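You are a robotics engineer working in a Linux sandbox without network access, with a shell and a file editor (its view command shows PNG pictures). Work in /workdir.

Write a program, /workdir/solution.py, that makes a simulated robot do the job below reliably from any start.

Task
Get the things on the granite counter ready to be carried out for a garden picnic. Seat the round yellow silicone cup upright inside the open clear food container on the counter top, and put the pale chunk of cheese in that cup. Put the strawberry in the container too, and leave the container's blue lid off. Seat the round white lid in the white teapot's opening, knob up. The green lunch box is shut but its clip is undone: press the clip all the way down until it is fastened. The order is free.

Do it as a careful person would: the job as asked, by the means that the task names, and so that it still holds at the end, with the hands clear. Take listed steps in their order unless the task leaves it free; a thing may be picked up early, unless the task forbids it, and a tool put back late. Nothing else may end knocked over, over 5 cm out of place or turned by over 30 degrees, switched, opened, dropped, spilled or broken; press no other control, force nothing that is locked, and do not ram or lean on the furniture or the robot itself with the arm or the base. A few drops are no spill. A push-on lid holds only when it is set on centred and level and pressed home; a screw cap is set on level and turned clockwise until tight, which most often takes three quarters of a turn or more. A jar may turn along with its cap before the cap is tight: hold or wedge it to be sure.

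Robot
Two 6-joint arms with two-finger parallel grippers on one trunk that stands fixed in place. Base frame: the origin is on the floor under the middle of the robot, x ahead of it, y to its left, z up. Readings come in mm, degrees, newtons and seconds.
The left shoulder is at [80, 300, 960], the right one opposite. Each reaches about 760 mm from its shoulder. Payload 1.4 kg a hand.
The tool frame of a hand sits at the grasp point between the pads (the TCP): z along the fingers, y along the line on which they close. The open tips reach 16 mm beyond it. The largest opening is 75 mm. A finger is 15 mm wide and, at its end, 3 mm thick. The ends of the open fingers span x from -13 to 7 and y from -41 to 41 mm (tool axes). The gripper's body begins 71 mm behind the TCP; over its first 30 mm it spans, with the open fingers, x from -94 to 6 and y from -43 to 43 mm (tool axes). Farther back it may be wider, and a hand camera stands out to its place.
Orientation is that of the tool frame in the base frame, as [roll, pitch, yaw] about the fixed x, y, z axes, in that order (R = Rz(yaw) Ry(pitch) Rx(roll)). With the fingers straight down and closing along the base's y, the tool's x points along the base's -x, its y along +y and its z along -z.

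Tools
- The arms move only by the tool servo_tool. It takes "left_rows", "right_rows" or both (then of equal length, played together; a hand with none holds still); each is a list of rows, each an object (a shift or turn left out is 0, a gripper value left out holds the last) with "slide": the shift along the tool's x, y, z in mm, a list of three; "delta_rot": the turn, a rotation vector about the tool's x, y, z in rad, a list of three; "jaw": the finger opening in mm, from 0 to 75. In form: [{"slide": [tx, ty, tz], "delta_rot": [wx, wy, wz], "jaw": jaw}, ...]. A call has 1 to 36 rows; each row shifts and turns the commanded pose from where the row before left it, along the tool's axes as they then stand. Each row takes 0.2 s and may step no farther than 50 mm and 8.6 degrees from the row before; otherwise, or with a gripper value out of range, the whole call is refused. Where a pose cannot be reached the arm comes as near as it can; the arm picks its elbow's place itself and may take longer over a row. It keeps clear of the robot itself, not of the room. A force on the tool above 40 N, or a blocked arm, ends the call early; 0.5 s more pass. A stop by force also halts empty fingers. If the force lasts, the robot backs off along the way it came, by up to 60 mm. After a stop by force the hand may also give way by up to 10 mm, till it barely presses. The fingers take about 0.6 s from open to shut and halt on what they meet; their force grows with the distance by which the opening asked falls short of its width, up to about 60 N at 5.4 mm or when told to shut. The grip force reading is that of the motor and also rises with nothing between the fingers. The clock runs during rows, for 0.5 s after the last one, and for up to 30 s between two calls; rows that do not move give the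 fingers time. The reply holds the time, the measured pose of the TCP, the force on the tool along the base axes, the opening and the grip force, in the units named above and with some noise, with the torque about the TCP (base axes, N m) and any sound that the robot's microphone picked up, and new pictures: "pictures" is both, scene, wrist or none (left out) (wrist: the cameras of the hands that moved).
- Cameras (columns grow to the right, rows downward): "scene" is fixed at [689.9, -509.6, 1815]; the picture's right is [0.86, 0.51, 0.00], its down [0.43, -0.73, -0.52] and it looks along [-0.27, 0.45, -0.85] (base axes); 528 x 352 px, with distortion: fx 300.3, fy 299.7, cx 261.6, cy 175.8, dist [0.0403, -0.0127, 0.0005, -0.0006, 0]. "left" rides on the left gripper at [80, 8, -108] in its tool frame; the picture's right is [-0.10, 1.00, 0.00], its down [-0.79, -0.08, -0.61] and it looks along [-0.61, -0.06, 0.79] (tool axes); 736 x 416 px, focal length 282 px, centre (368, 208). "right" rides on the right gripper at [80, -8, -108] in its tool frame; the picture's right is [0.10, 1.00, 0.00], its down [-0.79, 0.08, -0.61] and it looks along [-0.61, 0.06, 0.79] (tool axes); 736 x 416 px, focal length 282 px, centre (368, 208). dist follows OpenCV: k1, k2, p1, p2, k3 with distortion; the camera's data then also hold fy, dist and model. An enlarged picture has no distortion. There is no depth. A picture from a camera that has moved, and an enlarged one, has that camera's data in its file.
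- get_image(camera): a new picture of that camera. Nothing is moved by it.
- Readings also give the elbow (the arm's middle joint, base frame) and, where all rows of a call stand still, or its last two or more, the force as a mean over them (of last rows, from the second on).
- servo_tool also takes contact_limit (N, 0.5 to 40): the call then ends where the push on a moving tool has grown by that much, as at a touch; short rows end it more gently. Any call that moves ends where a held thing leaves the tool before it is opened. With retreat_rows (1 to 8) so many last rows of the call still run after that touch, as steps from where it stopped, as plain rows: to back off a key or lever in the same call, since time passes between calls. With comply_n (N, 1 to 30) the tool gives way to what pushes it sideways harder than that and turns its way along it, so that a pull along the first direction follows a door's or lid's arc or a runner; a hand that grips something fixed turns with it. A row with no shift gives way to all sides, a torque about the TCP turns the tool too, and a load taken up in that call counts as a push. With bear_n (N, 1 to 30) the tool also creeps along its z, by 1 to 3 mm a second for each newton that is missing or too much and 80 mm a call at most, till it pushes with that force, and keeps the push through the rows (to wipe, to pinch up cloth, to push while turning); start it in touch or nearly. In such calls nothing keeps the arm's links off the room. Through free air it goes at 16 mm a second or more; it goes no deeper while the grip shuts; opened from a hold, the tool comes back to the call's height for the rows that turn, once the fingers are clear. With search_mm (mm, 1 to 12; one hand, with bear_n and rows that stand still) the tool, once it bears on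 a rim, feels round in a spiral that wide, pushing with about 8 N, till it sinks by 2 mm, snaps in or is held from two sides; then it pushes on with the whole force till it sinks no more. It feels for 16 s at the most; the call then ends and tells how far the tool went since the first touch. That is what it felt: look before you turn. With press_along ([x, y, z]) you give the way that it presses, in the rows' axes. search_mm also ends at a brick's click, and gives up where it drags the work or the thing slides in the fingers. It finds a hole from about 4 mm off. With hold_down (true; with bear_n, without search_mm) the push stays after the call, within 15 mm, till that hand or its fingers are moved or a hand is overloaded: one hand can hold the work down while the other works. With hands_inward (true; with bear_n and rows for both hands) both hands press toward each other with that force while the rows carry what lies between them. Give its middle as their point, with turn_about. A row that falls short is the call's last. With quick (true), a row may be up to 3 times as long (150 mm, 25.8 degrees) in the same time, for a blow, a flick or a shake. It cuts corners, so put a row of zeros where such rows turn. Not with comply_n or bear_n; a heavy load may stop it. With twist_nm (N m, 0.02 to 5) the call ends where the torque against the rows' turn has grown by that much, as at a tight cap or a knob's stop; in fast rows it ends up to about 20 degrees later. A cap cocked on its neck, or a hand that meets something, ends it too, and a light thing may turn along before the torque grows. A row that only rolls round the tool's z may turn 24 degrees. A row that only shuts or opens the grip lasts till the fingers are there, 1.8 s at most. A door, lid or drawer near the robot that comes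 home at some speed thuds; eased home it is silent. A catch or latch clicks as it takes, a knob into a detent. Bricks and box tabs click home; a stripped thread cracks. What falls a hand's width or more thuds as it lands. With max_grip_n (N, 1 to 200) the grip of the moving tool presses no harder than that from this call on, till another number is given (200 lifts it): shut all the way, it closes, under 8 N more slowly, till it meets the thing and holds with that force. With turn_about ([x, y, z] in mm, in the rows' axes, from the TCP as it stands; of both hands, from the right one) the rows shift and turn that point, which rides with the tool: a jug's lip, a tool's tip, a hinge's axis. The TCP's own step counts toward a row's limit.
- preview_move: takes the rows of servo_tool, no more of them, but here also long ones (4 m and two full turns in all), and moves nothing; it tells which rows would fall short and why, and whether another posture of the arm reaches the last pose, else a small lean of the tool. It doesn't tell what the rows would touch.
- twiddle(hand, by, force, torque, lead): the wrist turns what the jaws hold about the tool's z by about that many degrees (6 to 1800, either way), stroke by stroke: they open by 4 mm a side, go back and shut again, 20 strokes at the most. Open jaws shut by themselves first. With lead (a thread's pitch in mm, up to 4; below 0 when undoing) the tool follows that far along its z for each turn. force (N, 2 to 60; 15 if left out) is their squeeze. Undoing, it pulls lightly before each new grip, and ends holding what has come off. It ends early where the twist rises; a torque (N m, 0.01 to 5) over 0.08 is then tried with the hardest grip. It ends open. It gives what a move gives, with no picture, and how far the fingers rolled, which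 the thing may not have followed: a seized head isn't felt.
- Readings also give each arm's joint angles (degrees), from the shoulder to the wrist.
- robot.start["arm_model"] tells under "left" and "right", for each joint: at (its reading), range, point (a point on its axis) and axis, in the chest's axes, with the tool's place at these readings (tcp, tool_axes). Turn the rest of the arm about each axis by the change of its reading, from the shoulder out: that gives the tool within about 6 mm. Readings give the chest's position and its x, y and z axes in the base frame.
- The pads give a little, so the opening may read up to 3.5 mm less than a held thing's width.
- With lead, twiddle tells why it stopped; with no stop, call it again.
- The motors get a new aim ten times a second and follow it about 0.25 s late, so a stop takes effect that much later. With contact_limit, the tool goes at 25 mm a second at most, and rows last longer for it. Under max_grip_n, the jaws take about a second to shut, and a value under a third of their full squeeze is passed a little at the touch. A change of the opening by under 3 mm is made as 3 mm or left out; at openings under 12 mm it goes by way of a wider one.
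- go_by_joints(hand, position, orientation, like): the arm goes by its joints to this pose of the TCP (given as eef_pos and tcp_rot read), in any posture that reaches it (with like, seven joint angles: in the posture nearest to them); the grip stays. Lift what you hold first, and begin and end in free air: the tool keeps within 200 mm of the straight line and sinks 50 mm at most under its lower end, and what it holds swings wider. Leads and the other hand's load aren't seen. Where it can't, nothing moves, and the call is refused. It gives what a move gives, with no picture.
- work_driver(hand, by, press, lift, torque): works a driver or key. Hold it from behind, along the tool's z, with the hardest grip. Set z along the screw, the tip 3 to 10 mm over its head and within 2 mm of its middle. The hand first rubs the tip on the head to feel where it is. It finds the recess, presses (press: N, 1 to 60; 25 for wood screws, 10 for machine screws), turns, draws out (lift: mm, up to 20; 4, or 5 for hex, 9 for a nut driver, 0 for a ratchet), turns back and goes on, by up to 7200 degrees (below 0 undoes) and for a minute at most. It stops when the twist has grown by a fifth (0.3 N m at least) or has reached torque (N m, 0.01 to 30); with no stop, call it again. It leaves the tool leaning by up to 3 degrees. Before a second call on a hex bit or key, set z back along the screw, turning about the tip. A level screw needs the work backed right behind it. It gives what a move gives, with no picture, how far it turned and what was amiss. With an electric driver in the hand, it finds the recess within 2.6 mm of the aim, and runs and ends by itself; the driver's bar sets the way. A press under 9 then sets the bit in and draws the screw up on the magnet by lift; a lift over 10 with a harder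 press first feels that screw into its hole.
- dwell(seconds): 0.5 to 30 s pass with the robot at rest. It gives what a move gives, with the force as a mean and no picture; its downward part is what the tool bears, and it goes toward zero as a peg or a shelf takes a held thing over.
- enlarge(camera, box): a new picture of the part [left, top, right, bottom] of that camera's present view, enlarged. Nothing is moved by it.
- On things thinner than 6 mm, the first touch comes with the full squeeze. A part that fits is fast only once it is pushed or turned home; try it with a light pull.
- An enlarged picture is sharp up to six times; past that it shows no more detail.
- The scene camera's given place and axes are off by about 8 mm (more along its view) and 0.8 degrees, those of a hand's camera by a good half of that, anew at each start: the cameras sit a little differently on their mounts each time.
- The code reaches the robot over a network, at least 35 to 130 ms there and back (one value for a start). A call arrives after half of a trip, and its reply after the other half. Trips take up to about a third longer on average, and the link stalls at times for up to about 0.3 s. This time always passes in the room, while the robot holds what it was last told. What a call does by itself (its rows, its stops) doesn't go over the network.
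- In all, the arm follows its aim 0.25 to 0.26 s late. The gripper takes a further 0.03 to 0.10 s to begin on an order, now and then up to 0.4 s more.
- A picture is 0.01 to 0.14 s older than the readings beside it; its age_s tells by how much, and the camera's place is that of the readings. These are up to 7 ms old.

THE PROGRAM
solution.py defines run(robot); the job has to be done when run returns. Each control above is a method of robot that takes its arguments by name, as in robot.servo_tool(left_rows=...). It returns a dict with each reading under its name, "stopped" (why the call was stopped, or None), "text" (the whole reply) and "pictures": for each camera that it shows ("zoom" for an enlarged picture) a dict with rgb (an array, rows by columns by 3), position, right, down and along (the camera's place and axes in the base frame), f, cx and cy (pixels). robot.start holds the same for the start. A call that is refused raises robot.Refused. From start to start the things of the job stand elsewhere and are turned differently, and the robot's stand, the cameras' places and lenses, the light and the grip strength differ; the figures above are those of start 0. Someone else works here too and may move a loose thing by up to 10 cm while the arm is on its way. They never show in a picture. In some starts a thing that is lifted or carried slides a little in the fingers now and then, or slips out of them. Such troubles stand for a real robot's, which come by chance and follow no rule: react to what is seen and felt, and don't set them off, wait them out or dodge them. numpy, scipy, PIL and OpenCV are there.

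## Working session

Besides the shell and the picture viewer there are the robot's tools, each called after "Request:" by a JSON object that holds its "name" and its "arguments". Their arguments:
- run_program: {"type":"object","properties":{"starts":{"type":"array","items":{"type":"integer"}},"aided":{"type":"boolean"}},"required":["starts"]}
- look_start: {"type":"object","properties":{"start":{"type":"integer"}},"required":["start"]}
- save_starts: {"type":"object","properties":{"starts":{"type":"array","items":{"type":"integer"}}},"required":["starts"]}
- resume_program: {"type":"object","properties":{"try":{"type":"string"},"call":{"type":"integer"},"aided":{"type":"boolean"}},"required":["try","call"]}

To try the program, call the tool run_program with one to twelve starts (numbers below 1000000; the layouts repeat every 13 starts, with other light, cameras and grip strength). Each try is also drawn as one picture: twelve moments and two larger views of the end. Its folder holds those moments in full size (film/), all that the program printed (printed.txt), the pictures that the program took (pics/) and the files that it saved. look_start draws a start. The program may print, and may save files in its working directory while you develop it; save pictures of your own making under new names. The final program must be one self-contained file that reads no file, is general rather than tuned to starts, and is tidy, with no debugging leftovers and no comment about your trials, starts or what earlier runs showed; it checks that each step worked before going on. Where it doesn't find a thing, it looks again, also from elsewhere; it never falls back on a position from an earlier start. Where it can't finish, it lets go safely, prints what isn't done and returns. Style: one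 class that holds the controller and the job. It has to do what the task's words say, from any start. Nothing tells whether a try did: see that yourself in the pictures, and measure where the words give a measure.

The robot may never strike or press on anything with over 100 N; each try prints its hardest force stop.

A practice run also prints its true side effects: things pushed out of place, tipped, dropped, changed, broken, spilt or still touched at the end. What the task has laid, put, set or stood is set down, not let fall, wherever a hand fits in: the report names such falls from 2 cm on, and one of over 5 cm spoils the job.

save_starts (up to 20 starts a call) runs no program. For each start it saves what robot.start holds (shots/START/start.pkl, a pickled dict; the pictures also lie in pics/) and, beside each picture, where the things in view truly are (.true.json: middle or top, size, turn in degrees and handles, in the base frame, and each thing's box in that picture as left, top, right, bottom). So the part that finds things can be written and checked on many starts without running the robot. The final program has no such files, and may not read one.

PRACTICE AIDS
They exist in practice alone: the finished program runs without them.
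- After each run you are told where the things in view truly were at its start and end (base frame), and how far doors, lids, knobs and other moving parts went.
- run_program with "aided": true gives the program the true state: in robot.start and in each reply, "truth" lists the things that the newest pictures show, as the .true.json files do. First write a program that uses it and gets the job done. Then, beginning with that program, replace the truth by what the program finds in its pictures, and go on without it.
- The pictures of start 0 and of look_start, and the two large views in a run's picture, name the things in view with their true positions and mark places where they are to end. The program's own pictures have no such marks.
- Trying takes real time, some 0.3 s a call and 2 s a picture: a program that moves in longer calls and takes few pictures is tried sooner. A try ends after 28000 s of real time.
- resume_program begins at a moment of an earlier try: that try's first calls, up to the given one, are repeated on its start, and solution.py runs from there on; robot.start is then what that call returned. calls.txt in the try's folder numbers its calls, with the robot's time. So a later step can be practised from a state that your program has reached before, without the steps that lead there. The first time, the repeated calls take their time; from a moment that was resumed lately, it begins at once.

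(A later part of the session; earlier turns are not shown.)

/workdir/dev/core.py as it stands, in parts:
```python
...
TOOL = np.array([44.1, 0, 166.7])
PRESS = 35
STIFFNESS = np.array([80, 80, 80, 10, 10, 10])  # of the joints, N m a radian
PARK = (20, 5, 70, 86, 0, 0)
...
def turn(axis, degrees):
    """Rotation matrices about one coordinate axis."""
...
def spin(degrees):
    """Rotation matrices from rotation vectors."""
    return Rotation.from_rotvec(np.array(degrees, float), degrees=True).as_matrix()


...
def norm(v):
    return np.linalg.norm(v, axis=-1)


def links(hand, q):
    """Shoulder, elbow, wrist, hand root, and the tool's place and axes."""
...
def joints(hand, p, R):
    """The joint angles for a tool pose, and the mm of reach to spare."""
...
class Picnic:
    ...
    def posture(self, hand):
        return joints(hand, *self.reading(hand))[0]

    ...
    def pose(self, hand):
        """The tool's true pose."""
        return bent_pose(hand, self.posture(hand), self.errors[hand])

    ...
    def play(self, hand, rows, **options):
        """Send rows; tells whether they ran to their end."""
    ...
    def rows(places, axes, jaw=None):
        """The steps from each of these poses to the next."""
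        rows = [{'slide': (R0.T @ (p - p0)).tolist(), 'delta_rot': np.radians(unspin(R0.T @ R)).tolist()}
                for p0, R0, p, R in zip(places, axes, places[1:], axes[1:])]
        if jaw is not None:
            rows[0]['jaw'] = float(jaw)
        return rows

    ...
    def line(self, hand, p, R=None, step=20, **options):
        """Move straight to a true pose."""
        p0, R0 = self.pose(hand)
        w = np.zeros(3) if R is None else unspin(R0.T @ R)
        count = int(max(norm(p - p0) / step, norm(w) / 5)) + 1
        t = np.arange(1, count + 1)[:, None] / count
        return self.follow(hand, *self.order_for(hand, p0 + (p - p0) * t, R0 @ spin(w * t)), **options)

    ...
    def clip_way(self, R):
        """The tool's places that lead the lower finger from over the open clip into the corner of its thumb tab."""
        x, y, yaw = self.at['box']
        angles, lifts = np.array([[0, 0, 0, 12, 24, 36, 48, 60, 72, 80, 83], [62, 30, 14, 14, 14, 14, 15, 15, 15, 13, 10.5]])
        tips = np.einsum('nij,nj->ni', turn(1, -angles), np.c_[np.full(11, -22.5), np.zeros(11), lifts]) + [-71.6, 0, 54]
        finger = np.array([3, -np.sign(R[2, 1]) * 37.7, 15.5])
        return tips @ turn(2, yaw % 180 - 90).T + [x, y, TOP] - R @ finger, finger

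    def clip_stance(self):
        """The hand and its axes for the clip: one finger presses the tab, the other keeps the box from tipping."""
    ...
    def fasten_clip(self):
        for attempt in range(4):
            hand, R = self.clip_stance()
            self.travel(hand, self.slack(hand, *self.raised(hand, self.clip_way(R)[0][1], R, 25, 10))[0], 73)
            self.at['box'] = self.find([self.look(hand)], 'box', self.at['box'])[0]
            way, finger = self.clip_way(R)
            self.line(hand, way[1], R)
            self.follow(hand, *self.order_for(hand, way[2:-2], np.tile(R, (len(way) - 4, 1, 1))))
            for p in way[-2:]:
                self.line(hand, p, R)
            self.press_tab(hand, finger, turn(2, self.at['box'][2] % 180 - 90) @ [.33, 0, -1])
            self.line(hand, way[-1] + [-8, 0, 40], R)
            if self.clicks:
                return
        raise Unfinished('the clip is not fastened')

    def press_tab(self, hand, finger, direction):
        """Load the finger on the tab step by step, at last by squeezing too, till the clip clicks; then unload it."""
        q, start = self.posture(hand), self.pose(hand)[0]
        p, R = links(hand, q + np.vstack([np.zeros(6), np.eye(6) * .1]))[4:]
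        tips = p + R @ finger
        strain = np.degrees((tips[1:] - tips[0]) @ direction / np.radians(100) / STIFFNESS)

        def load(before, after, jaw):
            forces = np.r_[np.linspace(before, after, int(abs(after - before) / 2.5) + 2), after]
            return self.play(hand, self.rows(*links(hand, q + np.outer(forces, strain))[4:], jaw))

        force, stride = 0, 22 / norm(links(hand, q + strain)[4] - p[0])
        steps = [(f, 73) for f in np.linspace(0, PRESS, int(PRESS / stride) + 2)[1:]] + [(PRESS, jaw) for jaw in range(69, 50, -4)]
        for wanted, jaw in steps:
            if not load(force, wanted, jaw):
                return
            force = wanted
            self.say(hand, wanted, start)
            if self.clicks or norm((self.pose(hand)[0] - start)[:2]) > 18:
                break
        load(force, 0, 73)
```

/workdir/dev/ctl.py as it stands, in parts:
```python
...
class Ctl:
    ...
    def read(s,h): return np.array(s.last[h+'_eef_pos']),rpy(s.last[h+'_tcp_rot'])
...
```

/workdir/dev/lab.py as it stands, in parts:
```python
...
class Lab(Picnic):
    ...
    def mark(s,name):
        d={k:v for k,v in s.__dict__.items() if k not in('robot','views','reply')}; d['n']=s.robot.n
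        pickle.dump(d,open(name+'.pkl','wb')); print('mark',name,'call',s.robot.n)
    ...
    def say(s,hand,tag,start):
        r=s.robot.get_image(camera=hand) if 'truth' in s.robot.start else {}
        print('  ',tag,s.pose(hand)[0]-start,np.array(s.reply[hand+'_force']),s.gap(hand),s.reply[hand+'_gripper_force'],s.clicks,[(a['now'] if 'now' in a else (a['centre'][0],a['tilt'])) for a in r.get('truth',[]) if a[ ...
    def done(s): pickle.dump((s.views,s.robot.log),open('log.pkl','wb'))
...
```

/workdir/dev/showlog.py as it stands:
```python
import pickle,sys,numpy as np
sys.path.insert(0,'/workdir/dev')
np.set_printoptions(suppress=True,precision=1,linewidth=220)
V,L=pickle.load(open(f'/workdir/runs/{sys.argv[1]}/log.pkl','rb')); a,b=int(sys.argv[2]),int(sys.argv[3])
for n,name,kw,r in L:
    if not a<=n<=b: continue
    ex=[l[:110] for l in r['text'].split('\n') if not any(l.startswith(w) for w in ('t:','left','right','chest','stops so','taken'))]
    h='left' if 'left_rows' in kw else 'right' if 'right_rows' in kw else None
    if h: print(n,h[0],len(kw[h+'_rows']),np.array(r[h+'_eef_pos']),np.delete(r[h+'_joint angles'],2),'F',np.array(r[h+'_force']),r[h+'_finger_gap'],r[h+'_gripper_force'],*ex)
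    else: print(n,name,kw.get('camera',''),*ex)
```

Request:
{"name": "resume_program", "arguments": {"try": "021_start12", "call": 32, "aided": true}}

```text
start 12: the program ran to its end; ended at 136 s after 88 calls; force stops 0; side effects: none; picture: runs/022_start12/film.png
truly, at the start (base frame, mm): muffin cup middle [577.0, 188.0, 930.0], turned 142.0 degrees; food container middle [726.0, -9.0, 943.0], turned -11.0 degrees; parmesan chunk middle [602.0, 15.0, 927.0], turned 77.0 degrees; strawberry middle [629.0, 105.0, 928.0], turned -16.0 degrees; teapot lid middle [570.0, -153.0, 934.0], turned 100.0 degrees; teapot middle [721.0, -330.0, 973.0], turned 4.0 degrees; lunch box clip middle [639.0, 319.0, 976.0], turned to 90.0 degrees (shut 0.0, open 90.0); dishwasher start button middle [526.0, -275.0, 835.0], slid to -0.0 (shut 0.0, open 3.0); lunch box middle [726.0, 319.0, 936.0], turned -90.0 degrees; lunch box lid middle [727.0, 321.0, 982.0], turned to -0.0 degrees (shut 0.0, open 105.0); narrow cabinet drawer middle [731.0, 437.0, 775.0], slid to 0.0 (shut 0.0, open 400.0)
truly, at the end (base frame, mm): muffin cup middle [577.0, 188.0, 930.0], turned 142.0 degrees; food container middle [726.0, -9.0, 943.0], turned -11.0 degrees; parmesan chunk middle [602.0, 15.0, 927.0], turned 77.0 degrees; strawberry middle [629.0, 105.0, 928.0], turned -16.0 degrees; teapot lid middle [570.0, -153.0, 934.0], turned 100.0 degrees; teapot middle [721.0, -330.0, 973.0], turned 4.0 degrees; lunch box clip middle [674.0, 319.0, 950.0], turned to 7.2 degrees (shut 0.0, open 90.0); lunch box lid middle [753.0, 321.0, 982.0], turned to -0.0 degrees (shut 0.0, open 105.0); lunch box middle [752.0, 319.0, 936.0], turned -90.0 degrees; narrow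 cabinet drawer middle [731.0, 437.0, 775.0], slid to 0.0 (shut 0.0, open 400.0); dishwasher start button middle [526.0, -275.0, 835.0], slid to -0.0 (shut 0.0, open 3.0); lid middle [870.0, 9.0, 919.0], turned -90.0 degrees; cutting board middle [1048.0, 460.0, 986.0], turned -90.0 degrees
truly, parts that move: lunch box clip turns from 0 (shut) to 90 (open) degrees: 90 at the start, 4.8 to 90 on the way, 7.2 at the end; dishwasher start button slides from 0 (shut) to 3 (open) mm: -0 at the start, -0 to -0 on the way, -0 at the end; lunch box lid turns from 0 (shut) to 105 (open) degrees: -0 at the start, -0 to -0 on the way, -0 at the end; narrow cabinet drawer slides from 0 (shut) to 400 (open) mm: 0 at the start, 0 to 0 on the way, 0 at the end
] 72.6 0.1 0 [6.8, (727.0, 0)]
   5.833333333333333 [ 0.3 -0.  -2.6] [1.4 1.  9.3] 72.3 0.0 0 [6.2, (727.0, 0)]
   8.75 [ 0.5  0.3 -3.9] [ 1.   1.1 11.7] 72.3 0.1 0 [5.9, (727.0, 0)]
   11.666666666666666 [ 0.   0.5 -5.2] [-7.1  0.7 11.2] 72.0 0.0 0 [5.9, (727.0, 0)]
   14.583333333333332 [ 0.1  0.8 -6.8] [-8.8 -0.1 13.3] 72.0 0.1 0 [5.5, (727.0, 0)]
   17.5 [ 0.3  0.6 -7.7] [-2.9  1.2 18.1] 72.0 0.0 0 [5.1, (727.0, 0)]
   20.416666666666664 [ -0.5   0.4 -10.9] [-4.5  0.3 21.1] 71.7 0.1 0 [4.8, (727.0, 0)]
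 [56] look left 168 moved [0.3 0.2 0.6] [-0.  -0.2  0. ] sd [3.3 1.9 3.7 0.3 0.5 0.4]
   2.9166666666666665 [ 2.5  0.9 -0.9] [ 0.1 -0.6  3.5] 72.6 0.0 0 [6.9, (736.0, 0)]
   5.833333333333333 [ 2.9  0.2 -2.6] [-5.4 -0.4  5.8] 72.3 0.1 0 [6.4, (736.0, 0)]
   8.75 [ 3.   0.2 -3.9] [-5.6  0.3  7.3] 72.3 0.1 0 [6.3, (736.0, 0)]
   11.666666666666666 [ 3.2  0.2 -5.4] [-1.5 -0.7 14. ] 72.3 0.0 0 [5.6, (736.0, 0)]
   14.583333333333332 [ 3.4 -0.3 -6.7] [-3.1  0.1 16.3] 72.0 0.1 0 [5.3, (736.0, 0)]
   17.5 [ 3.3  0.7 -7.8] [-2.1 -0.2 19.5] 72.0 0.2 0 [5.0, (736.0, 0)]
   20.416666666666664 [ 2.7  0.4 -9.8] [-5.1 -1.  20.1] 71.7 0.1 0 [4.8, (736.0, 0)]
 [78] look left 211 moved [-1.4 -0.7 -1.6] [0.2 0.1 0. ] sd [2.4 1.6 3.3 0.3 0.3 0.3]
   2.9166666666666665 [ 0.8  0.1 -1.6] [2.4 0.2 6.2] 72.6 0.0 0 [6.6, (742.0, 0)]
   5.833333333333333 [ 0.6 -0.2 -3.1] [-3.2  0.6  6.3] 72.3 0.0 0 [6.1, (742.0, 0)]
   8.75 [ 0.6  0.7 -4.8] [-9.4 -1.3  6. ] 72.3 0.1 0 [6.1, (742.0, 0)]
   11.666666666666666 [ 0.6  0.5 -6. ] [-7.7  0.3 10. ] 72.0 0.1 0 [6.0, (742.0, 0)]
   14.583333333333332 [ 0.8  2.  -7.3] [-3.  -0.1 13.9] 72.0 0.0 0 [5.4, (742.0, 0)]
   17.5 [ 0.4  1.8 -9.1] [-11.1  -1.2  15.1] 72.0 0.0 0 [5.2, (742.0, 0)]
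   20.416666666666664 [ -0.1   1.  -11.9] [-4.  -0.4 20.4] 71.7 0.0 0 [4.9, (742.0, 0)]
 [100] look left 185 moved [ 0.1 -0.8 -0.4] [-0.  0.  0.] sd [2.9 1.8 3.5 0.3 0.5 0.3]
   2.9166666666666665 [ 0.7  0.3 -2.2] [6.1 1.4 7.5] 72.6 0.0 0 [6.5, (749.0, 0)]
   5.833333333333333 [ 0.7  0.2 -3.7] [-3.5  0.2  5.1] 72.3 0.0 0 [6.6, (749.0, 0)]
   8.75 [ 0.9  0.2 -4.8] [-3.5  0.2  8.4] 72.3 0.1 0 [6.2, (749.0, 0)]
   11.666666666666666 [ 0.8  0.5 -7. ] [-10.4  -0.2   8.8] 72.3 0.1 0 [6.0, (749.0, 0)]
   14.583333333333332 [ 1.1  0.7 -7.7] [-1.5 -0.1 16.7] 72.0 0.0 0 [5.4, (749.0, 0)]
   17.5 [ 1.3  0.8 -9.3] [-8.2  1.1 14.2] 72.0 0.1 0 [5.3, (749.0, 0)]
   20.416666666666664 [  1.    0.4 -11.7] [-4.7  0.7 21.1] 71.7 0.1 0 [4.9, (749.0, 0)]
the clip is not fastened
```

Request:
{"name": "resume_program", "arguments": {"try": "021_start20", "call": 32, "aided": true}}

```text
start 20: the program ran to its end; ended at 127 s after 90 calls; force stops 0; side effects: lunch box was pushed out of place; picture: runs/023_start20/film.png
truly, at the start (base frame, mm): muffin cup middle [557.0, 131.0, 930.0], turned -97.0 degrees; food container middle [550.0, -13.0, 943.0], turned -90.0 degrees; parmesan chunk middle [451.0, -68.0, 927.0], turned 146.0 degrees; strawberry middle [409.0, 111.0, 928.0], turned 90.0 degrees; teapot lid middle [452.0, -312.0, 934.0], turned 179.0 degrees; teapot middle [646.0, -264.0, 973.0], turned -55.0 degrees; lunch box clip middle [489.0, 297.0, 976.0], turned to 90.0 degrees (shut 0.0, open 90.0); dishwasher start button middle [376.0, -275.0, 835.0], slid to -0.0 (shut 0.0, open 3.0); lunch box middle [576.0, 297.0, 936.0], turned -90.0 degrees; lunch box lid middle [577.0, 299.0, 982.0], turned to -0.0 degrees (shut 0.0, open 105.0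); narrow cabinet drawer middle [581.0, 437.0, 775.0], slid to 0.0 (shut 0.0, open 400.0)
truly, at the end (base frame, mm): muffin cup middle [557.0, 131.0, 930.0], turned -97.0 degrees; food container middle [550.0, -13.0, 943.0], turned -90.0 degrees; strawberry middle [409.0, 111.0, 928.0], turned 90.0 degrees; teapot lid middle [452.0, -312.0, 934.0], turned 179.0 degrees; teapot middle [646.0, -264.0, 973.0], turned -55.0 degrees; lunch box clip middle [600.0, 298.0, 950.0], turned to 7.2 degrees (shut 0.0, open 90.0); lunch box lid middle [679.0, 297.0, 982.0], turned to -0.0 degrees (shut 0.0, open 105.0); lunch box middle [678.0, 295.0, 936.0], turned -92.0 degrees; lid middle [720.0, -13.0, 919.0], turned -90.0 degrees; cutting board middle [898.0, 460.0, 986.0], turned -90.0 degrees; wooden stove cover middle [932.0, 470.0, 1082.0], turned -90.0 degrees
truly, parts that move: lunch box clip turns from 0 (shut) to 90 (open) degrees: 90 at the start, 5.2 to 90 on the way, 7.2 at the end; dishwasher start button slides from 0 (shut) to 3 (open) mm: -0 at the start, -0 to -0 on the way, -0 at the end; lunch box lid turns from 0 (shut) to 105 (open) degrees: -0 at the start, -0 to -0 on the way, -0 at the end; narrow cabinet drawer slides from 0 (shut) to 400 (open) mm: 0 at the start, 0 to 0 on the way, 0 at the end
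 [34] look left 219 moved [-1.4  2.2 -1. ] [ 0.1 -0.   0.3] sd [2.2 1.7 2.9 0.3 0.3 0.3]
   4.0 [-0.2 -1.  -1.2] [-7.   0.9  4.1] 73.1 0.1 0 [6.8, (577.0, 0)]
   8.0 [ 0.1 -0.3 -1.8] [-4.8 -0.2  8.4] 73.1 0.1 0 [6.4, (577.0, 0)]
   12.0 [-0.3 -0.1 -2.8] [-4.4  0.4 12.4] 72.9 0.0 0 [6.0, (577.0, 0)]
   16.0 [-0.2 -0.4 -3.7] [-4.5  0.2 17.4] 72.7 0.1 0 [5.6, (577.0, 0)]
   20.0 [-0.1 -0.7 -7.1] [-4.7  1.5 20. ] 72.5 0.1 0 [5.2, (577.0, 0)]
   20 [ 0.5 -0.5 -8. ] [-6.1  0.4 18.3] 68.8 1.9 0 [6.1, (579.0, 0)]
 [54] look left 223 moved [ 0.3 -1.  -0.2] [-0.1  0.  -0.1] sd [2.2 1.6 3.  0.3 0.3 0.3]
   4.0 [ 1.   0.4 -1.1] [-5.4 -0.8  3.6] 72.7 0.1 0 [6.7, (597.0, 0)]
   8.0 [ 0.8 -0.4 -2. ] [-5.4  0.2  8.2] 72.5 0.1 0 [6.5, (597.0, 0)]
   12.0 [ 0.8 -0.4 -3.1] [-3.9  0.  13.8] 72.4 0.1 0 [5.9, (597.0, 0)]
   16.0 [ 1.  -0.5 -4. ] [-6.4  0.1 17.1] 72.4 0.0 0 [5.5, (597.0, 0)]
   20.0 [ 0.9 -0.5 -6.6] [-6.6  0.  20. ] 72.2 0.0 0 [5.2, (597.0, 0)]
   20 [ 3.3 -0.2 -6.1] [-6.5 -1.  17.7] 68.9 0.0 0 [5.6, (601.0, 0)]
   20 [10.4  0.6 -6.3] [-5.3  0.1 15.2] 64.8 4.6 0 [6.7, (613.0, 0)]
   20 [11.6  0.  -5.7] [-5.2  0.1 14.9] 61.9 6.0 0 [6.7, (615.0, 0)]
 [78] look left 218 moved [-0.3 -1.2 -0.1] [ 0.  -0.1 -0.1] sd [2.5 1.6 3.1 0.3 0.3 0.3]
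   4.0 [ 0.   0.  -1.3] [-4.   0.5  5.5] 72.7 0.0 0 [6.8, (625.0, 0)]
   8.0 [ 0.1  0.2 -2.2] [-6.  -0.3  7.9] 72.5 0.1 0 [6.4, (625.0, 0)]
   12.0 [-0.   0.  -3.4] [-3.5  0.4 12.6] 72.5 0.1 0 [6.0, (625.0, 0)]
   16.0 [ 0.2 -0.4 -4.3] [-7.7  0.2 16.8] 72.4 0.0 0 [5.6, (625.0, 0)]
   20.0 [ 0.2 -0.4 -5.3] [-5.3 -0.1 21.1] 72.2 0.2 0 [5.2, (625.0, 0)]
   20 [ 3.7 -0.2 -5.9] [-7.6  0.6 18.1] 68.8 0.1 0 [5.7, (631.0, 0)]
   20 [ 9.7 -0.  -6.6] [-4.9 -0.2 16. ] 65.3 3.5 0 [6.6, (640.0, 0)]
 [100] look left 209 moved [ 0.2 -0.1 -0.4] [ 0.1  0.1 -0. ] sd [2.9 1.7 3.1 0.3 0.3 0.3]
   3.3333333333333335 [-0.3  0.5 -1. ] [-5.1  0.5  3.3] 73.3 0.0 0 [6.9, (651.0, 0)]
   6.666666666666667 [-0.1  0.2 -1.9] [-1.1  0.2  9.1] 73.1 0.0 0 [6.4, (651.0, 0)]
   10.0 [-0.4  0.5 -2.6] [-6.8 -0.1  9.6] 73.1 0.1 0 [6.2, (651.0, 0)]
   13.333333333333334 [-0.3  0.2 -3.6] [-4.2  0.2 15.4] 72.9 0.0 0 [5.7, (651.0, 0)]
   16.666666666666668 [-0.3 -0.1 -4.4] [-6.7  0.4 16.5] 72.7 0.0 0 [5.5, (651.0, 0)]
   20.0 [-0.1 -0.2 -5.2] [-7.9  1.3 20. ] 72.7 0.1 0 [5.2, (651.0, 0)]
   20 [ 2.1 -0.3 -6.4] [-9.9  0.5 18.5] 68.6 0.0 0 [5.6, (656.0, 0)]
   20 [ 8.5 -0.1 -6.8] [-7.2 -0.3 15.8] 65.3 4.4 0 [6.3, (665.0, 0)]
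the clip is not fastened
```

```bash
cd /workdir
cat > /tmp/a.py <<'E'
import pickle,sys
sys.path.insert(0,'/workdir/dev')
from lab import *
for run,base in (('022_start12','021_start12'),('023_start20','021_start20')):
    V,L=pickle.load(open(f'runs/{run}/log.pkl','rb')); cmd=None
    L=pickle.load(open(f'runs/{base}/log.pkl','rb'))[1][:32]+L; prev=None
    for n,name,kw,r in L:
        if 'left_rows' not in kw: continue
        ro,pi,ya=r['left_tcp_rot']; m=(np.array(r['left_eef_pos']),turn(2,ya)@turn(1,pi)@turn(0,ro))
        if cmd is None: cmd=m; continue
        p,R=cmd
        for row in kw['left_rows']: p=p+R@row.get('slide',[0,0,0]); R=R@spin(np.degrees(row.get('delta_rot',[0,0,0])))
        cmd=(p,R)
        if r['stopped']:
            print(run,*prev); print('   ',n,len(kw['left_rows']),f'{norm(p-pm[0]):.0f}',p-pm[0],joints('left',p,R)[0]-joints('left',*pm)[0],joints('left',p,R)[0],r['stopped'][:75],'dt',round(r['t']-pt,1)); cmd=m
        prev=(n,f'{norm(p-m[0]):.0f}',p-m[0],joints('left',p,R)[0]-joints('left',*m)[0]); pm=m; pt=r['t']
print(r['text'][-200:])
E
python3 /tmp/a.py
```

```text
022_start12 51 143 [ -56.2   -4.3 -131.9] [-0.1  9.1  3.8  8.7  0.2  1.2]
    53 3 162 [ -67.    -4.6 -147.8] [-0.2 10.3  4.5  9.8  0.1  1.4] [  2.4  51.3  65.   47.6 -11.6 -83.3] stopped in row 3 (left hand): the arm was blocked (hand on something outsid dt 1.7
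022_start12 73 126 [ -43.7   -2.  -118. ] [-0.1  8.5  2.3  7.8 -0.2  1.1]
    75 3 145 [ -53.6   -2.4 -134.9] [-0.1  9.8  2.8  9.1 -0.3  1.3] [  2.5  53.   59.6  47.7 -11.9 -83.9] stopped in row 3 (left hand): the arm was blocked (hand on something outsid dt 1.7
022_start12 95 127 [ -44.6   -2.4 -119.4] [-0.1  8.   3.3  7.2 -0.4 -1.3]
    97 3 147 [ -54.7   -2.6 -136.9] [-0.1  9.3  3.8  8.5 -0.5 -1.5] [ 2.7 56.4 53.4 52.7 17.6 93.1] stopped in row 3 (left hand): the arm was blocked (hand on something outsid dt 1.7
022_start12 117 124 [ -39.7   -3.4 -117.1] [-0.1  8.2  2.8  6.4  0.1  1.5]
    119 3 144 [ -49.2   -3.7 -134.8] [-0.2  9.5  3.2  7.8  0.1  1.6] [  2.3  59.1  48.4  52.6 -12.  -83.9] stopped in row 3 (left hand): the arm was blocked (hand on something outsid dt 1.8
023_start20 49 103 [-52.7   0.5 -88.4] [-0.1  6.5  4.5  6.5 -0.1 -1.1]
    51 2 103 [-52.7   0.5 -88.4] [-0.1  6.5  4.5  6.5 -0.1 -1.1] [ -1.   16.6 110.   34.9  14.3  89.6] stopped in row 2 (left hand): the held thing left the tool; the commanded p dt 1.7
023_start20 73 95 [-49.7   1.3 -81.3] [ 0.1  5.5  3.1  8.4  0.1 -0.7]
    75 2 95 [-49.7   1.3 -81.3] [ 0.1  5.5  3.1  8.4  0.1 -0.7] [ -0.8  20.3 103.8  34.   13.6  89.8] stopped in row 2 (left hand): the held thing left the tool; the commanded p dt 1.4
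023_start20 95 99 [-47.8   0.8 -87. ] [-0.   6.   3.3  7.5 -0.3 -1. ]
    97 2 99 [-47.8   0.8 -87. ] [-0.   6.   3.3  7.5 -0.3 -1. ] [-0.3 27.  95.5 36.4 14.3 90.5] stopped in row 2 (left hand): the held thing left the tool; the commanded p dt 1.5
023_start20 119 104 [-45.9  -1.4 -92.9] [-0.1  6.7  2.9  7.5  0.2 -0.8]
    121 2 104 [-45.9  -1.4 -92.9] [-0.1  6.7  2.9  7.5  0.2 -0.8] [-0.2 33.3 87.1 38.6 15.1 91.3] stopped in row 2 (left hand): the held thing left the tool; the commanded p dt 1.6
]
right_elbow: [105.7, -316.0, 1222.0]
left joints allow a turn about the tool's z of: [20.0, -210.0]
chest position: [-0.0, 0.2, 960.0]
chest axes: [[1.0, 0.0, 0.0], [0.0, 1.0, 0.0], [0.0, 0.0, 1.0]]
```

```bash
cd /workdir; python3 dev/showlog.py 022_start12 33 40 | cut -c1-150; cat > solution.py <<'E'
import sys
sys.path.insert(0,'/workdir/dev')
from lab import *
def run(robot):
    c=Lab(robot,'/workdir/runs/021_start12/surveyed.pkl'); hand='left'
    try:
        q,start=c.posture(hand),c.pose(hand)[0]; R0=c.pose(hand)[1]
        finger=np.array([3,-np.sign(R0[2,1])*37.7,15.5])
        p,R=links(hand,q+np.vstack([np.zeros(6),np.eye(6)*.1]))[4:]; tips=p+R@finger
        strain=np.degrees((tips[1:]-tips[0])@[.33,0,-1]/np.radians(100)/STIFFNESS)
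        P,A=links(hand,q+np.outer(np.linspace(0,18,9),strain))[4:]
        c.play(hand,c.rows(P,A)); c.say(hand,'18',start)
        d=links(hand,q+strain*26)[4]-P[-1]; d/=norm(d); print(d)
        for n in (20,25,30):
            c.play(hand,[{}]*10,bear_n=n,press_along=(A[-1].T@d).tolist(),hold_down=True); print(c.reply['text'].split('chest axes')[1][60:]); c.say(hand,n,start)
            if c.clicks or c.reply['stopped']: break
    finally: c.done()
E
```

```text
33 l 12 [ 645.8  320.6 1081.1] [ -3.1  39.   42.3  55.  100.9  84.8] F [2.2 0.2 1.7] 72.6 0.0
34 get_image left
35 l 3 [ 655.2  318.8 1043.7] [ -2.7  40.7  47.   50.6 101.7  85.4] F [-7.3  0.8 -2.3] 72.6 0.2
36 l 7 [659.4 317.4 994.4] [ -2.5  39.   61.5  37.7 101.8  85.5] F [-0.8 -0.7  2.5] 72.6 0.1
37 l 1 [660.3 317.6 993.4] [ -2.6  39.4  61.   37.8 101.7  85.4] F [-6.9  0.  -1.3] 72.6 0.0
38 l 1 [663.1 317.4 991.4] [ -2.6  40.3  59.9  38.1 101.7  85.3] F [-4.   0.1 -0.1] 72.6 0.1
39 l 3 [663.2 317.4 990.2] [ -2.6  40.7  59.2  38.7 101.6  85. ] F [-8.4  0.1  0.9] 72.6 0.1
40 get_image left
```

Request:
{"name": "resume_program", "arguments": {"try": "022_start12", "call": 38, "aided": true}}

```text
start 12: the program ran to its end; ended at 70 s after 6 calls; force stops 0; side effects: lunch box clip is still touched; picture: runs/024_start12/film.png
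truly, at the start (base frame, mm): muffin cup middle [577.0, 188.0, 930.0], turned 142.0 degrees; food container middle [726.0, -9.0, 943.0], turned -11.0 degrees; parmesan chunk middle [602.0, 15.0, 927.0], turned 77.0 degrees; strawberry middle [629.0, 105.0, 928.0], turned -16.0 degrees; teapot lid middle [570.0, -153.0, 934.0], turned 100.0 degrees; teapot middle [721.0, -330.0, 973.0], turned 4.0 degrees; lunch box clip middle [639.0, 319.0, 976.0], turned to 90.0 degrees (shut 0.0, open 90.0); dishwasher start button middle [526.0, -275.0, 835.0], slid to -0.0 (shut 0.0, open 3.0); lunch box middle [726.0, 319.0, 936.0], turned -90.0 degrees; lunch box lid middle [727.0, 321.0, 982.0], turned to -0.0 degrees (shut 0.0, open 105.0); narrow cabinet drawer middle [731.0, 437.0, 775.0], slid to 0.0 (shut 0.0, open 400.0)
truly, at the end (base frame, mm): muffin cup middle [577.0, 188.0, 930.0], turned 142.0 degrees; food container middle [726.0, -9.0, 943.0], turned -11.0 degrees; parmesan chunk middle [602.0, 15.0, 927.0], turned 77.0 degrees; strawberry middle [629.0, 105.0, 928.0], turned -16.0 degrees; teapot lid middle [570.0, -153.0, 934.0], turned 100.0 degrees; teapot middle [721.0, -330.0, 973.0], turned 4.0 degrees; lunch box clip middle [655.0, 319.0, 949.0], turned to -0.0 degrees (shut 0.0, open 90.0); lunch box lid middle [732.0, 321.0, 982.0], turned to -0.0 degrees (shut 0.0, open 105.0); lunch box middle [732.0, 319.0, 936.0], turned -90.0 degrees; narrow cabinet drawer middle [731.0, 437.0, 775.0], slid to 0.0 (shut 0.0, open 400.0); dishwasher start button middle [526.0, -275.0, 835.0], slid to -0.0 (shut 0.0, open 3.0); lid middle [870.0, 9.0, 919.0], turned -90.0 degrees; cutting board middle [1048.0, 460.0, 986.0], turned -90.0 degrees
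truly, parts that move: lunch box clip turns from 0 (shut) to 90 (open) degrees: 90 at the start, -0 to 90 on the way, -0 at the end; dishwasher start button slides from 0 (shut) to 3 (open) mm: -0 at the start, -0 to -0 on the way, -0 at the end; lunch box lid turns from 0 (shut) to 105 (open) degrees: -0 at the start, -0 to -0 on the way, -0 at the end; narrow cabinet drawer slides from 0 (shut) to 400 (open) mm: 0 at the start, 0 to 0 on the way, 0 at the end
   18 [-0.1  0.8 -8.1] [-5.1 -0.2 16.9] 72.0 0.0 0 [5.2, (727.0, 0)]
[-0.5 -0.  -0.8]
, 1.0]]
   20 [-1.6  0.6 -9.7] [-4.1 -0.2 20.3] 71.7 0.2 0 [4.7, (727.0, 0)]
 click
stops so far: 1
stopped in row 10 (left hand): the arm was blocked (hand on something outside); the commanded pose is now the measured one
   25 [ 2.3  0.8 -0.1] [-2.5 -0.4  1.7] 72.6 0.1 1 [-0.0, (732.0, 0)]
```

```bash
cd /workdir; python3 - <<'E'
s=open('dev/core.py').read()
a=s.index("    def press_tab(self")
s=s[:a]+'''    def press(self, hand, point, force):
        """Push with a force at a point of the tool for a moment, by asking the soft joints to go beyond it and back."""
        q = self.posture(hand)
        p, R = links(hand, q + np.vstack([np.zeros(6), np.eye(6) * .1]))[4:]
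        spots = p + R @ point
        strain = np.degrees((spots[1:] - spots[0]) @ force / np.radians(100) / STIFFNESS)
        share = np.r_[np.linspace(0, 1, 10), 1, 1, 1, np.linspace(1, 0, 10)]
        return self.play(hand, self.rows(*links(hand, q + np.outer(share, strain))[4:]))
'''
s=s.replace("PRESS = 35\n","")
s=s.replace("15, 15, 15, 13, 10.5]","15, 15, 15, 14, 13]")
s=s.replace('''            self.press_tab(hand, finger, turn(2, self.at['box'][2] % 180 - 90) @ [.33, 0, -1])
''','''            for force in (24, 30, 35, 39):
                ran = self.press(hand, finger, turn(2, self.at['box'][2] % 180 - 90) @ [.33 * force, 0, -force])
                self.say(hand, force, way[-1])
                if self.clicks or not ran or norm(self.pose(hand)[0] - way[-1]) > 12:
                    break
''')
open('dev/core.py','w').write(s)
E
cat > solution.py <<'E'
import sys
sys.path.insert(0,'/workdir/dev')
from lab import *
def run(robot):
    c=Lab(robot,'/workdir/runs/021_start12/surveyed.pkl')
    try:
        c.fasten_clip(); c.mark('clip')
        h,R=c.clip_stance(); way,finger=c.clip_way(R); c.line(h,way[-2],R); c.line(h,way[-1],R)
        for force in (30,35,39):
            ran=c.press(h,finger,np.array([.33*force,0,-force])); c.say(h,force,way[-1]); print(c.reply['stopped'])
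            if not ran: break
    except Unfinished as e: print(e)
    finally: c.done()
E
```

```text
(no output)
```

Request:
{"name": "resume_program", "arguments": {"try": "021_start12", "call": 32, "aided": true}}

```text
start 12: the program ran to its end; ended at 96 s after 26 calls; force stops 0; side effects: lunch box lid is still touched; picture: runs/025_start12/film.png
truly, at the start (base frame, mm): muffin cup middle [577.0, 188.0, 930.0], turned 142.0 degrees; food container middle [726.0, -9.0, 943.0], turned -11.0 degrees; parmesan chunk middle [602.0, 15.0, 927.0], turned 77.0 degrees; strawberry middle [629.0, 105.0, 928.0], turned -16.0 degrees; teapot lid middle [570.0, -153.0, 934.0], turned 100.0 degrees; teapot middle [721.0, -330.0, 973.0], turned 4.0 degrees; lunch box clip middle [639.0, 319.0, 976.0], turned to 90.0 degrees (shut 0.0, open 90.0); dishwasher start button middle [526.0, -275.0, 835.0], slid to -0.0 (shut 0.0, open 3.0); lunch box middle [726.0, 319.0, 936.0], turned -90.0 degrees; lunch box lid middle [727.0, 321.0, 982.0], turned to -0.0 degrees (shut 0.0, open 105.0); narrow cabinet drawer middle [731.0, 437.0, 775.0], slid to 0.0 (shut 0.0, open 400.0)
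truly, at the end (base frame, mm): muffin cup middle [577.0, 188.0, 930.0], turned 142.0 degrees; food container middle [726.0, -9.0, 943.0], turned -11.0 degrees; parmesan chunk middle [602.0, 15.0, 927.0], turned 77.0 degrees; strawberry middle [629.0, 105.0, 928.0], turned -16.0 degrees; teapot lid middle [570.0, -153.0, 934.0], turned 100.0 degrees; teapot middle [721.0, -330.0, 973.0], turned 4.0 degrees; lunch box clip middle [659.0, 319.0, 949.0], turned to -0.0 degrees (shut 0.0, open 90.0); lunch box lid middle [736.0, 321.0, 982.0], turned to -0.0 degrees (shut 0.0, open 105.0); lunch box middle [735.0, 319.0, 936.0], turned -90.0 degrees; narrow cabinet drawer middle [731.0, 437.0, 775.0], slid to 0.0 (shut 0.0, open 400.0); dishwasher start button middle [526.0, -275.0, 835.0], slid to -0.0 (shut 0.0, open 3.0); lid middle [870.0, 9.0, 919.0], turned -90.0 degrees; cutting board middle [1048.0, 460.0, 986.0], turned -90.0 degrees
truly, parts that move: lunch box clip turns from 0 (shut) to 90 (open) degrees: 90 at the start, 0 to 90 on the way, -0 at the end; dishwasher start button slides from 0 (shut) to 3 (open) mm: -0 at the start, -0 to -0 on the way, -0 at the end; lunch box lid turns from 0 (shut) to 105 (open) degrees: -0 at the start, -0 to -0 on the way, -0 at the end; narrow cabinet drawer slides from 0 (shut) to 400 (open) mm: 0 at the start, 0 to 0 on the way, 0 at the end
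 [34] look left 167 moved [-0.2  0.1 -0.6] [-0.2  0.1  0. ] sd [3.4 2.  3.9 0.3 0.6 0.4]
   24 [ 0.7 -0.2  0.6] [-11.6   0.   -2.7] 72.6 0.1 0 [7.1, (727.0, 0)]
   30 [2.7 1.2 0.2] [-9.8 -0.6 -0.5] 72.6 0.1 0 [7.1, (730.0, 0)]
 [45] look left 202 moved [-0.6  0.4 -1. ] [0.1 0.1 0.1] sd [2.5 1.7 3.4 0.3 0.4 0.3]
   24 [2.8 0.9 1.2] [3.4 1.1 3.6] 72.6 0.1 0 [6.9, (731.0, 0)]
   30 [ 5.2  0.5 -1.4] [-11.9  -1.   -3. ] 72.6 0.0 0 [1.0, (733.0, 0)]
mark clip call 54
   30 [-10.3   4.8   2.3] [-13.1  -1.1  -1.1] 73.0 1.5 1 [-0.0, (735.0, 0)]
stopped in row 11 (left hand): the arm was blocked (hand on something outside); the commanded pose is now the measured one
```

```bash
cd /workdir; python3 dev/showlog.py 025_start12 38 60 | grep -v get_image | cut -c1-170
```

```text
38 l 1 [662.6 318.2 991.4] [ -2.7  40.   60.4  37.7 101.5  85.3] F [-7.7  0.7 -1.1] 72.6 0.1
39 l 22 [662.9 318.1 991. ] [ -2.6  40.3  59.9  38.2 101.8  85.6] F [-11.6   0.   -2.7] 72.6 0.1
41 l 22 [664.7 319.6 990.8] [ -2.6  39.6  61.8  35.7 102.   85.7] F [-9.8 -0.6 -0.5] 72.6 0.1 stopped in row 11 (left hand): the arm was blocked (hand on something outsid
43 l 3 [ 652.2  318.5 1014.5] [ -2.6  41.3  51.1  48.9 101.9  85.3] F [-10.7  -0.1  -4. ] 72.6 0.0
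44 l 27 [ 652.8  321.2 1076.7] [ -3.1  41.6  38.7  58.   71.7 -95.3] F [-10.2  -1.   -6. ] 72.6 0.0
46 l 2 [ 661.2  320.1 1038.3] [ -3.   42.4  45.5  52.2  71.3 -95.4] F [7.2 0.2 2.7] 72.6 0.1
47 l 7 [659.2 318.7 994.8] [ -2.9  39.9  59.4  41.5  71.3 -95.4] F [-8.3  0.6 -2.7] 72.6 0.1
48 l 1 [ 667.5  319.3 1002.2] [ -2.9  39.9  59.2  39.   71.5 -94.9] F [2.  1.7 1.9] 72.6 0.1
49 l 1 [669.8 320.5 995.2] [ -3.   41.3  58.1  39.5  71.4 -94.9] F [-11.9  -1.2  -3.5] 72.6 0.1
50 l 22 [671.1 320.5 994.8] [ -2.9  41.7  57.4  39.9  71.7 -94.9] F [3.4 1.1 3.6] 72.6 0.1
52 l 22 [673.4 320.1 992.4] [ -2.8  41.5  58.8  37.8  72.  -95.3] F [-11.9  -1.   -3. ] 72.6 0.0 stopped in row 11 (left hand): the arm was blocked (hand on something out
54 l 3 [ 657.7  320.  1018.8] [ -2.9  42.   49.6  50.3  72.1 -94.9] F [-6.7 -0.6 -3.5] 72.6 0.0 heard: click
55 l 36 [ 659.1  318.7 1014.7] [  -2.5   45.6   43.    59.2   74.1 -117.3] F [-6.7 -0.5 -1.8] 72.6 0.0
56 l 32 [ 659.2  318.3 1014.9] [  -2.5   45.6   43.    59.2   74.1 -117.3] F [-0.9  0.1  1.5] 72.6 0.1
57 l 22 [658.7 321.9 993.8] [  -2.6   46.7   44.7   58.4   75.2 -117.8] F [-13.1  -1.1  -1.1] 73.0 1.5 stopped in row 11 (left hand): the arm was blocked (hand on somethi
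```

```bash
cd /workdir; cat > solution.py <<'E'
import sys
sys.path.insert(0,'/workdir/dev')
from lab import *
def run(robot):
    c=Lab(robot,'/workdir/runs/021_start12/surveyed.pkl'); hand='left'
    try:
        start=c.pose(hand)[0]
        for D in (27,32,38,45):
            q=c.posture(hand); R0=c.pose(hand)[1]
            finger=np.array([3,-np.sign(R0[2,1])*37.7,15.5])
            p,R=links(hand,q+np.vstack([np.zeros(6),np.eye(6)*.1]))[4:]; tips=p+R@finger
            strain=np.degrees((tips[1:]-tips[0])@[.33,0,-1]/np.radians(100)/STIFFNESS)
            F=np.r_[np.linspace(0,23,7),23,D,D,D,np.linspace(23,0,7)]
            P,A=links(hand,q+np.outer(F,strain))[4:]
            c.play(hand,c.rows(P,A),quick=True); print(c.reply['stopped']); c.say(hand,D,start)
    finally: c.done()
E
```

```text
(no output)
```

Request:
{"name": "resume_program", "arguments": {"try": "022_start12", "call": 38, "aided": true}}

```text
start 12: the program ran to its end; ended at 73 s after 8 calls; force stops 1, the hardest at 43 N; side effects: lunch box clip is still touched; picture: runs/026_start12/film.png
truly, at the start (base frame, mm): muffin cup middle [577.0, 188.0, 930.0], turned 142.0 degrees; food container middle [726.0, -9.0, 943.0], turned -11.0 degrees; parmesan chunk middle [602.0, 15.0, 927.0], turned 77.0 degrees; strawberry middle [629.0, 105.0, 928.0], turned -16.0 degrees; teapot lid middle [570.0, -153.0, 934.0], turned 100.0 degrees; teapot middle [721.0, -330.0, 973.0], turned 4.0 degrees; lunch box clip middle [639.0, 319.0, 976.0], turned to 90.0 degrees (shut 0.0, open 90.0); dishwasher start button middle [526.0, -275.0, 835.0], slid to -0.0 (shut 0.0, open 3.0); lunch box middle [726.0, 319.0, 936.0], turned -90.0 degrees; lunch box lid middle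 [727.0, 321.0, 982.0], turned to -0.0 degrees (shut 0.0, open 105.0); narrow cabinet drawer middle [731.0, 437.0, 775.0], slid to 0.0 (shut 0.0, open 400.0)
truly, at the end (base frame, mm): muffin cup middle [577.0, 188.0, 930.0], turned 142.0 degrees; food container middle [726.0, -9.0, 943.0], turned -11.0 degrees; parmesan chunk middle [602.0, 15.0, 927.0], turned 77.0 degrees; strawberry middle [629.0, 105.0, 928.0], turned -16.0 degrees; teapot lid middle [570.0, -153.0, 934.0], turned 100.0 degrees; teapot middle [721.0, -330.0, 973.0], turned 4.0 degrees; lunch box clip middle [666.0, 319.0, 949.0], turned to -0.0 degrees (shut 0.0, open 90.0); lunch box lid middle [743.0, 321.0, 982.0], turned to -0.0 degrees (shut 0.0, open 105.0); lunch box middle [743.0, 319.0, 936.0], turned -90.0 degrees; narrow cabinet drawer middle [731.0, 437.0, 775.0], slid to 0.0 (shut 0.0, open 400.0); dishwasher start button middle [526.0, -275.0, 835.0], slid to -0.0 (shut 0.0, open 3.0); lid middle [870.0, 9.0, 919.0], turned -90.0 degrees; cutting board middle [1048.0, 460.0, 986.0], turned -90.0 degrees
truly, parts that move: lunch box clip turns from 0 (shut) to 90 (open) degrees: 90 at the start, -0 to 90 on the way, -0 at the end; dishwasher start button slides from 0 (shut) to 3 (open) mm: -0 at the start, -0 to -0 on the way, -0 at the end; lunch box lid turns from 0 (shut) to 105 (open) degrees: -0 at the start, -0 to -0 on the way, -0 at the end; narrow cabinet drawer slides from 0 (shut) to 400 (open) mm: 0 at the start, 0 to 0 on the way, 0 at the end
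None
   27 [ 0.8  0.4 -0.1] [-6.1 -0.4 -1.1] 72.6 0.0 0 [6.8, (727.0, 0)]
stopped in row 10 (left hand): the arm was blocked (hand on something outside); the commanded pose is now the measured one
   32 [ 4.3  0.6 -2.2] [-11.6  -0.8  -1.3] 72.3 0.1 1 [0.6, (729.0, 0)]
stopped in row 10 (left hand): the arm was blocked (hand on something outside); the commanded pose is now the measured one
   38 [ 7.7  1.  -2.1] [-12.2  -0.5   0.3] 72.6 0.1 1 [-0.0, (734.0, 0)]
stopped in row 9 (left hand): the force on the tool passed its limit at 43 N (the readings are from after the stop); the commanded pose is now the measured one
   45 [14.4  1.3 -1.6] [-12.9  -0.2   3. ] 72.6 0.2 1 [-0.0, (743.0, 0)]
```

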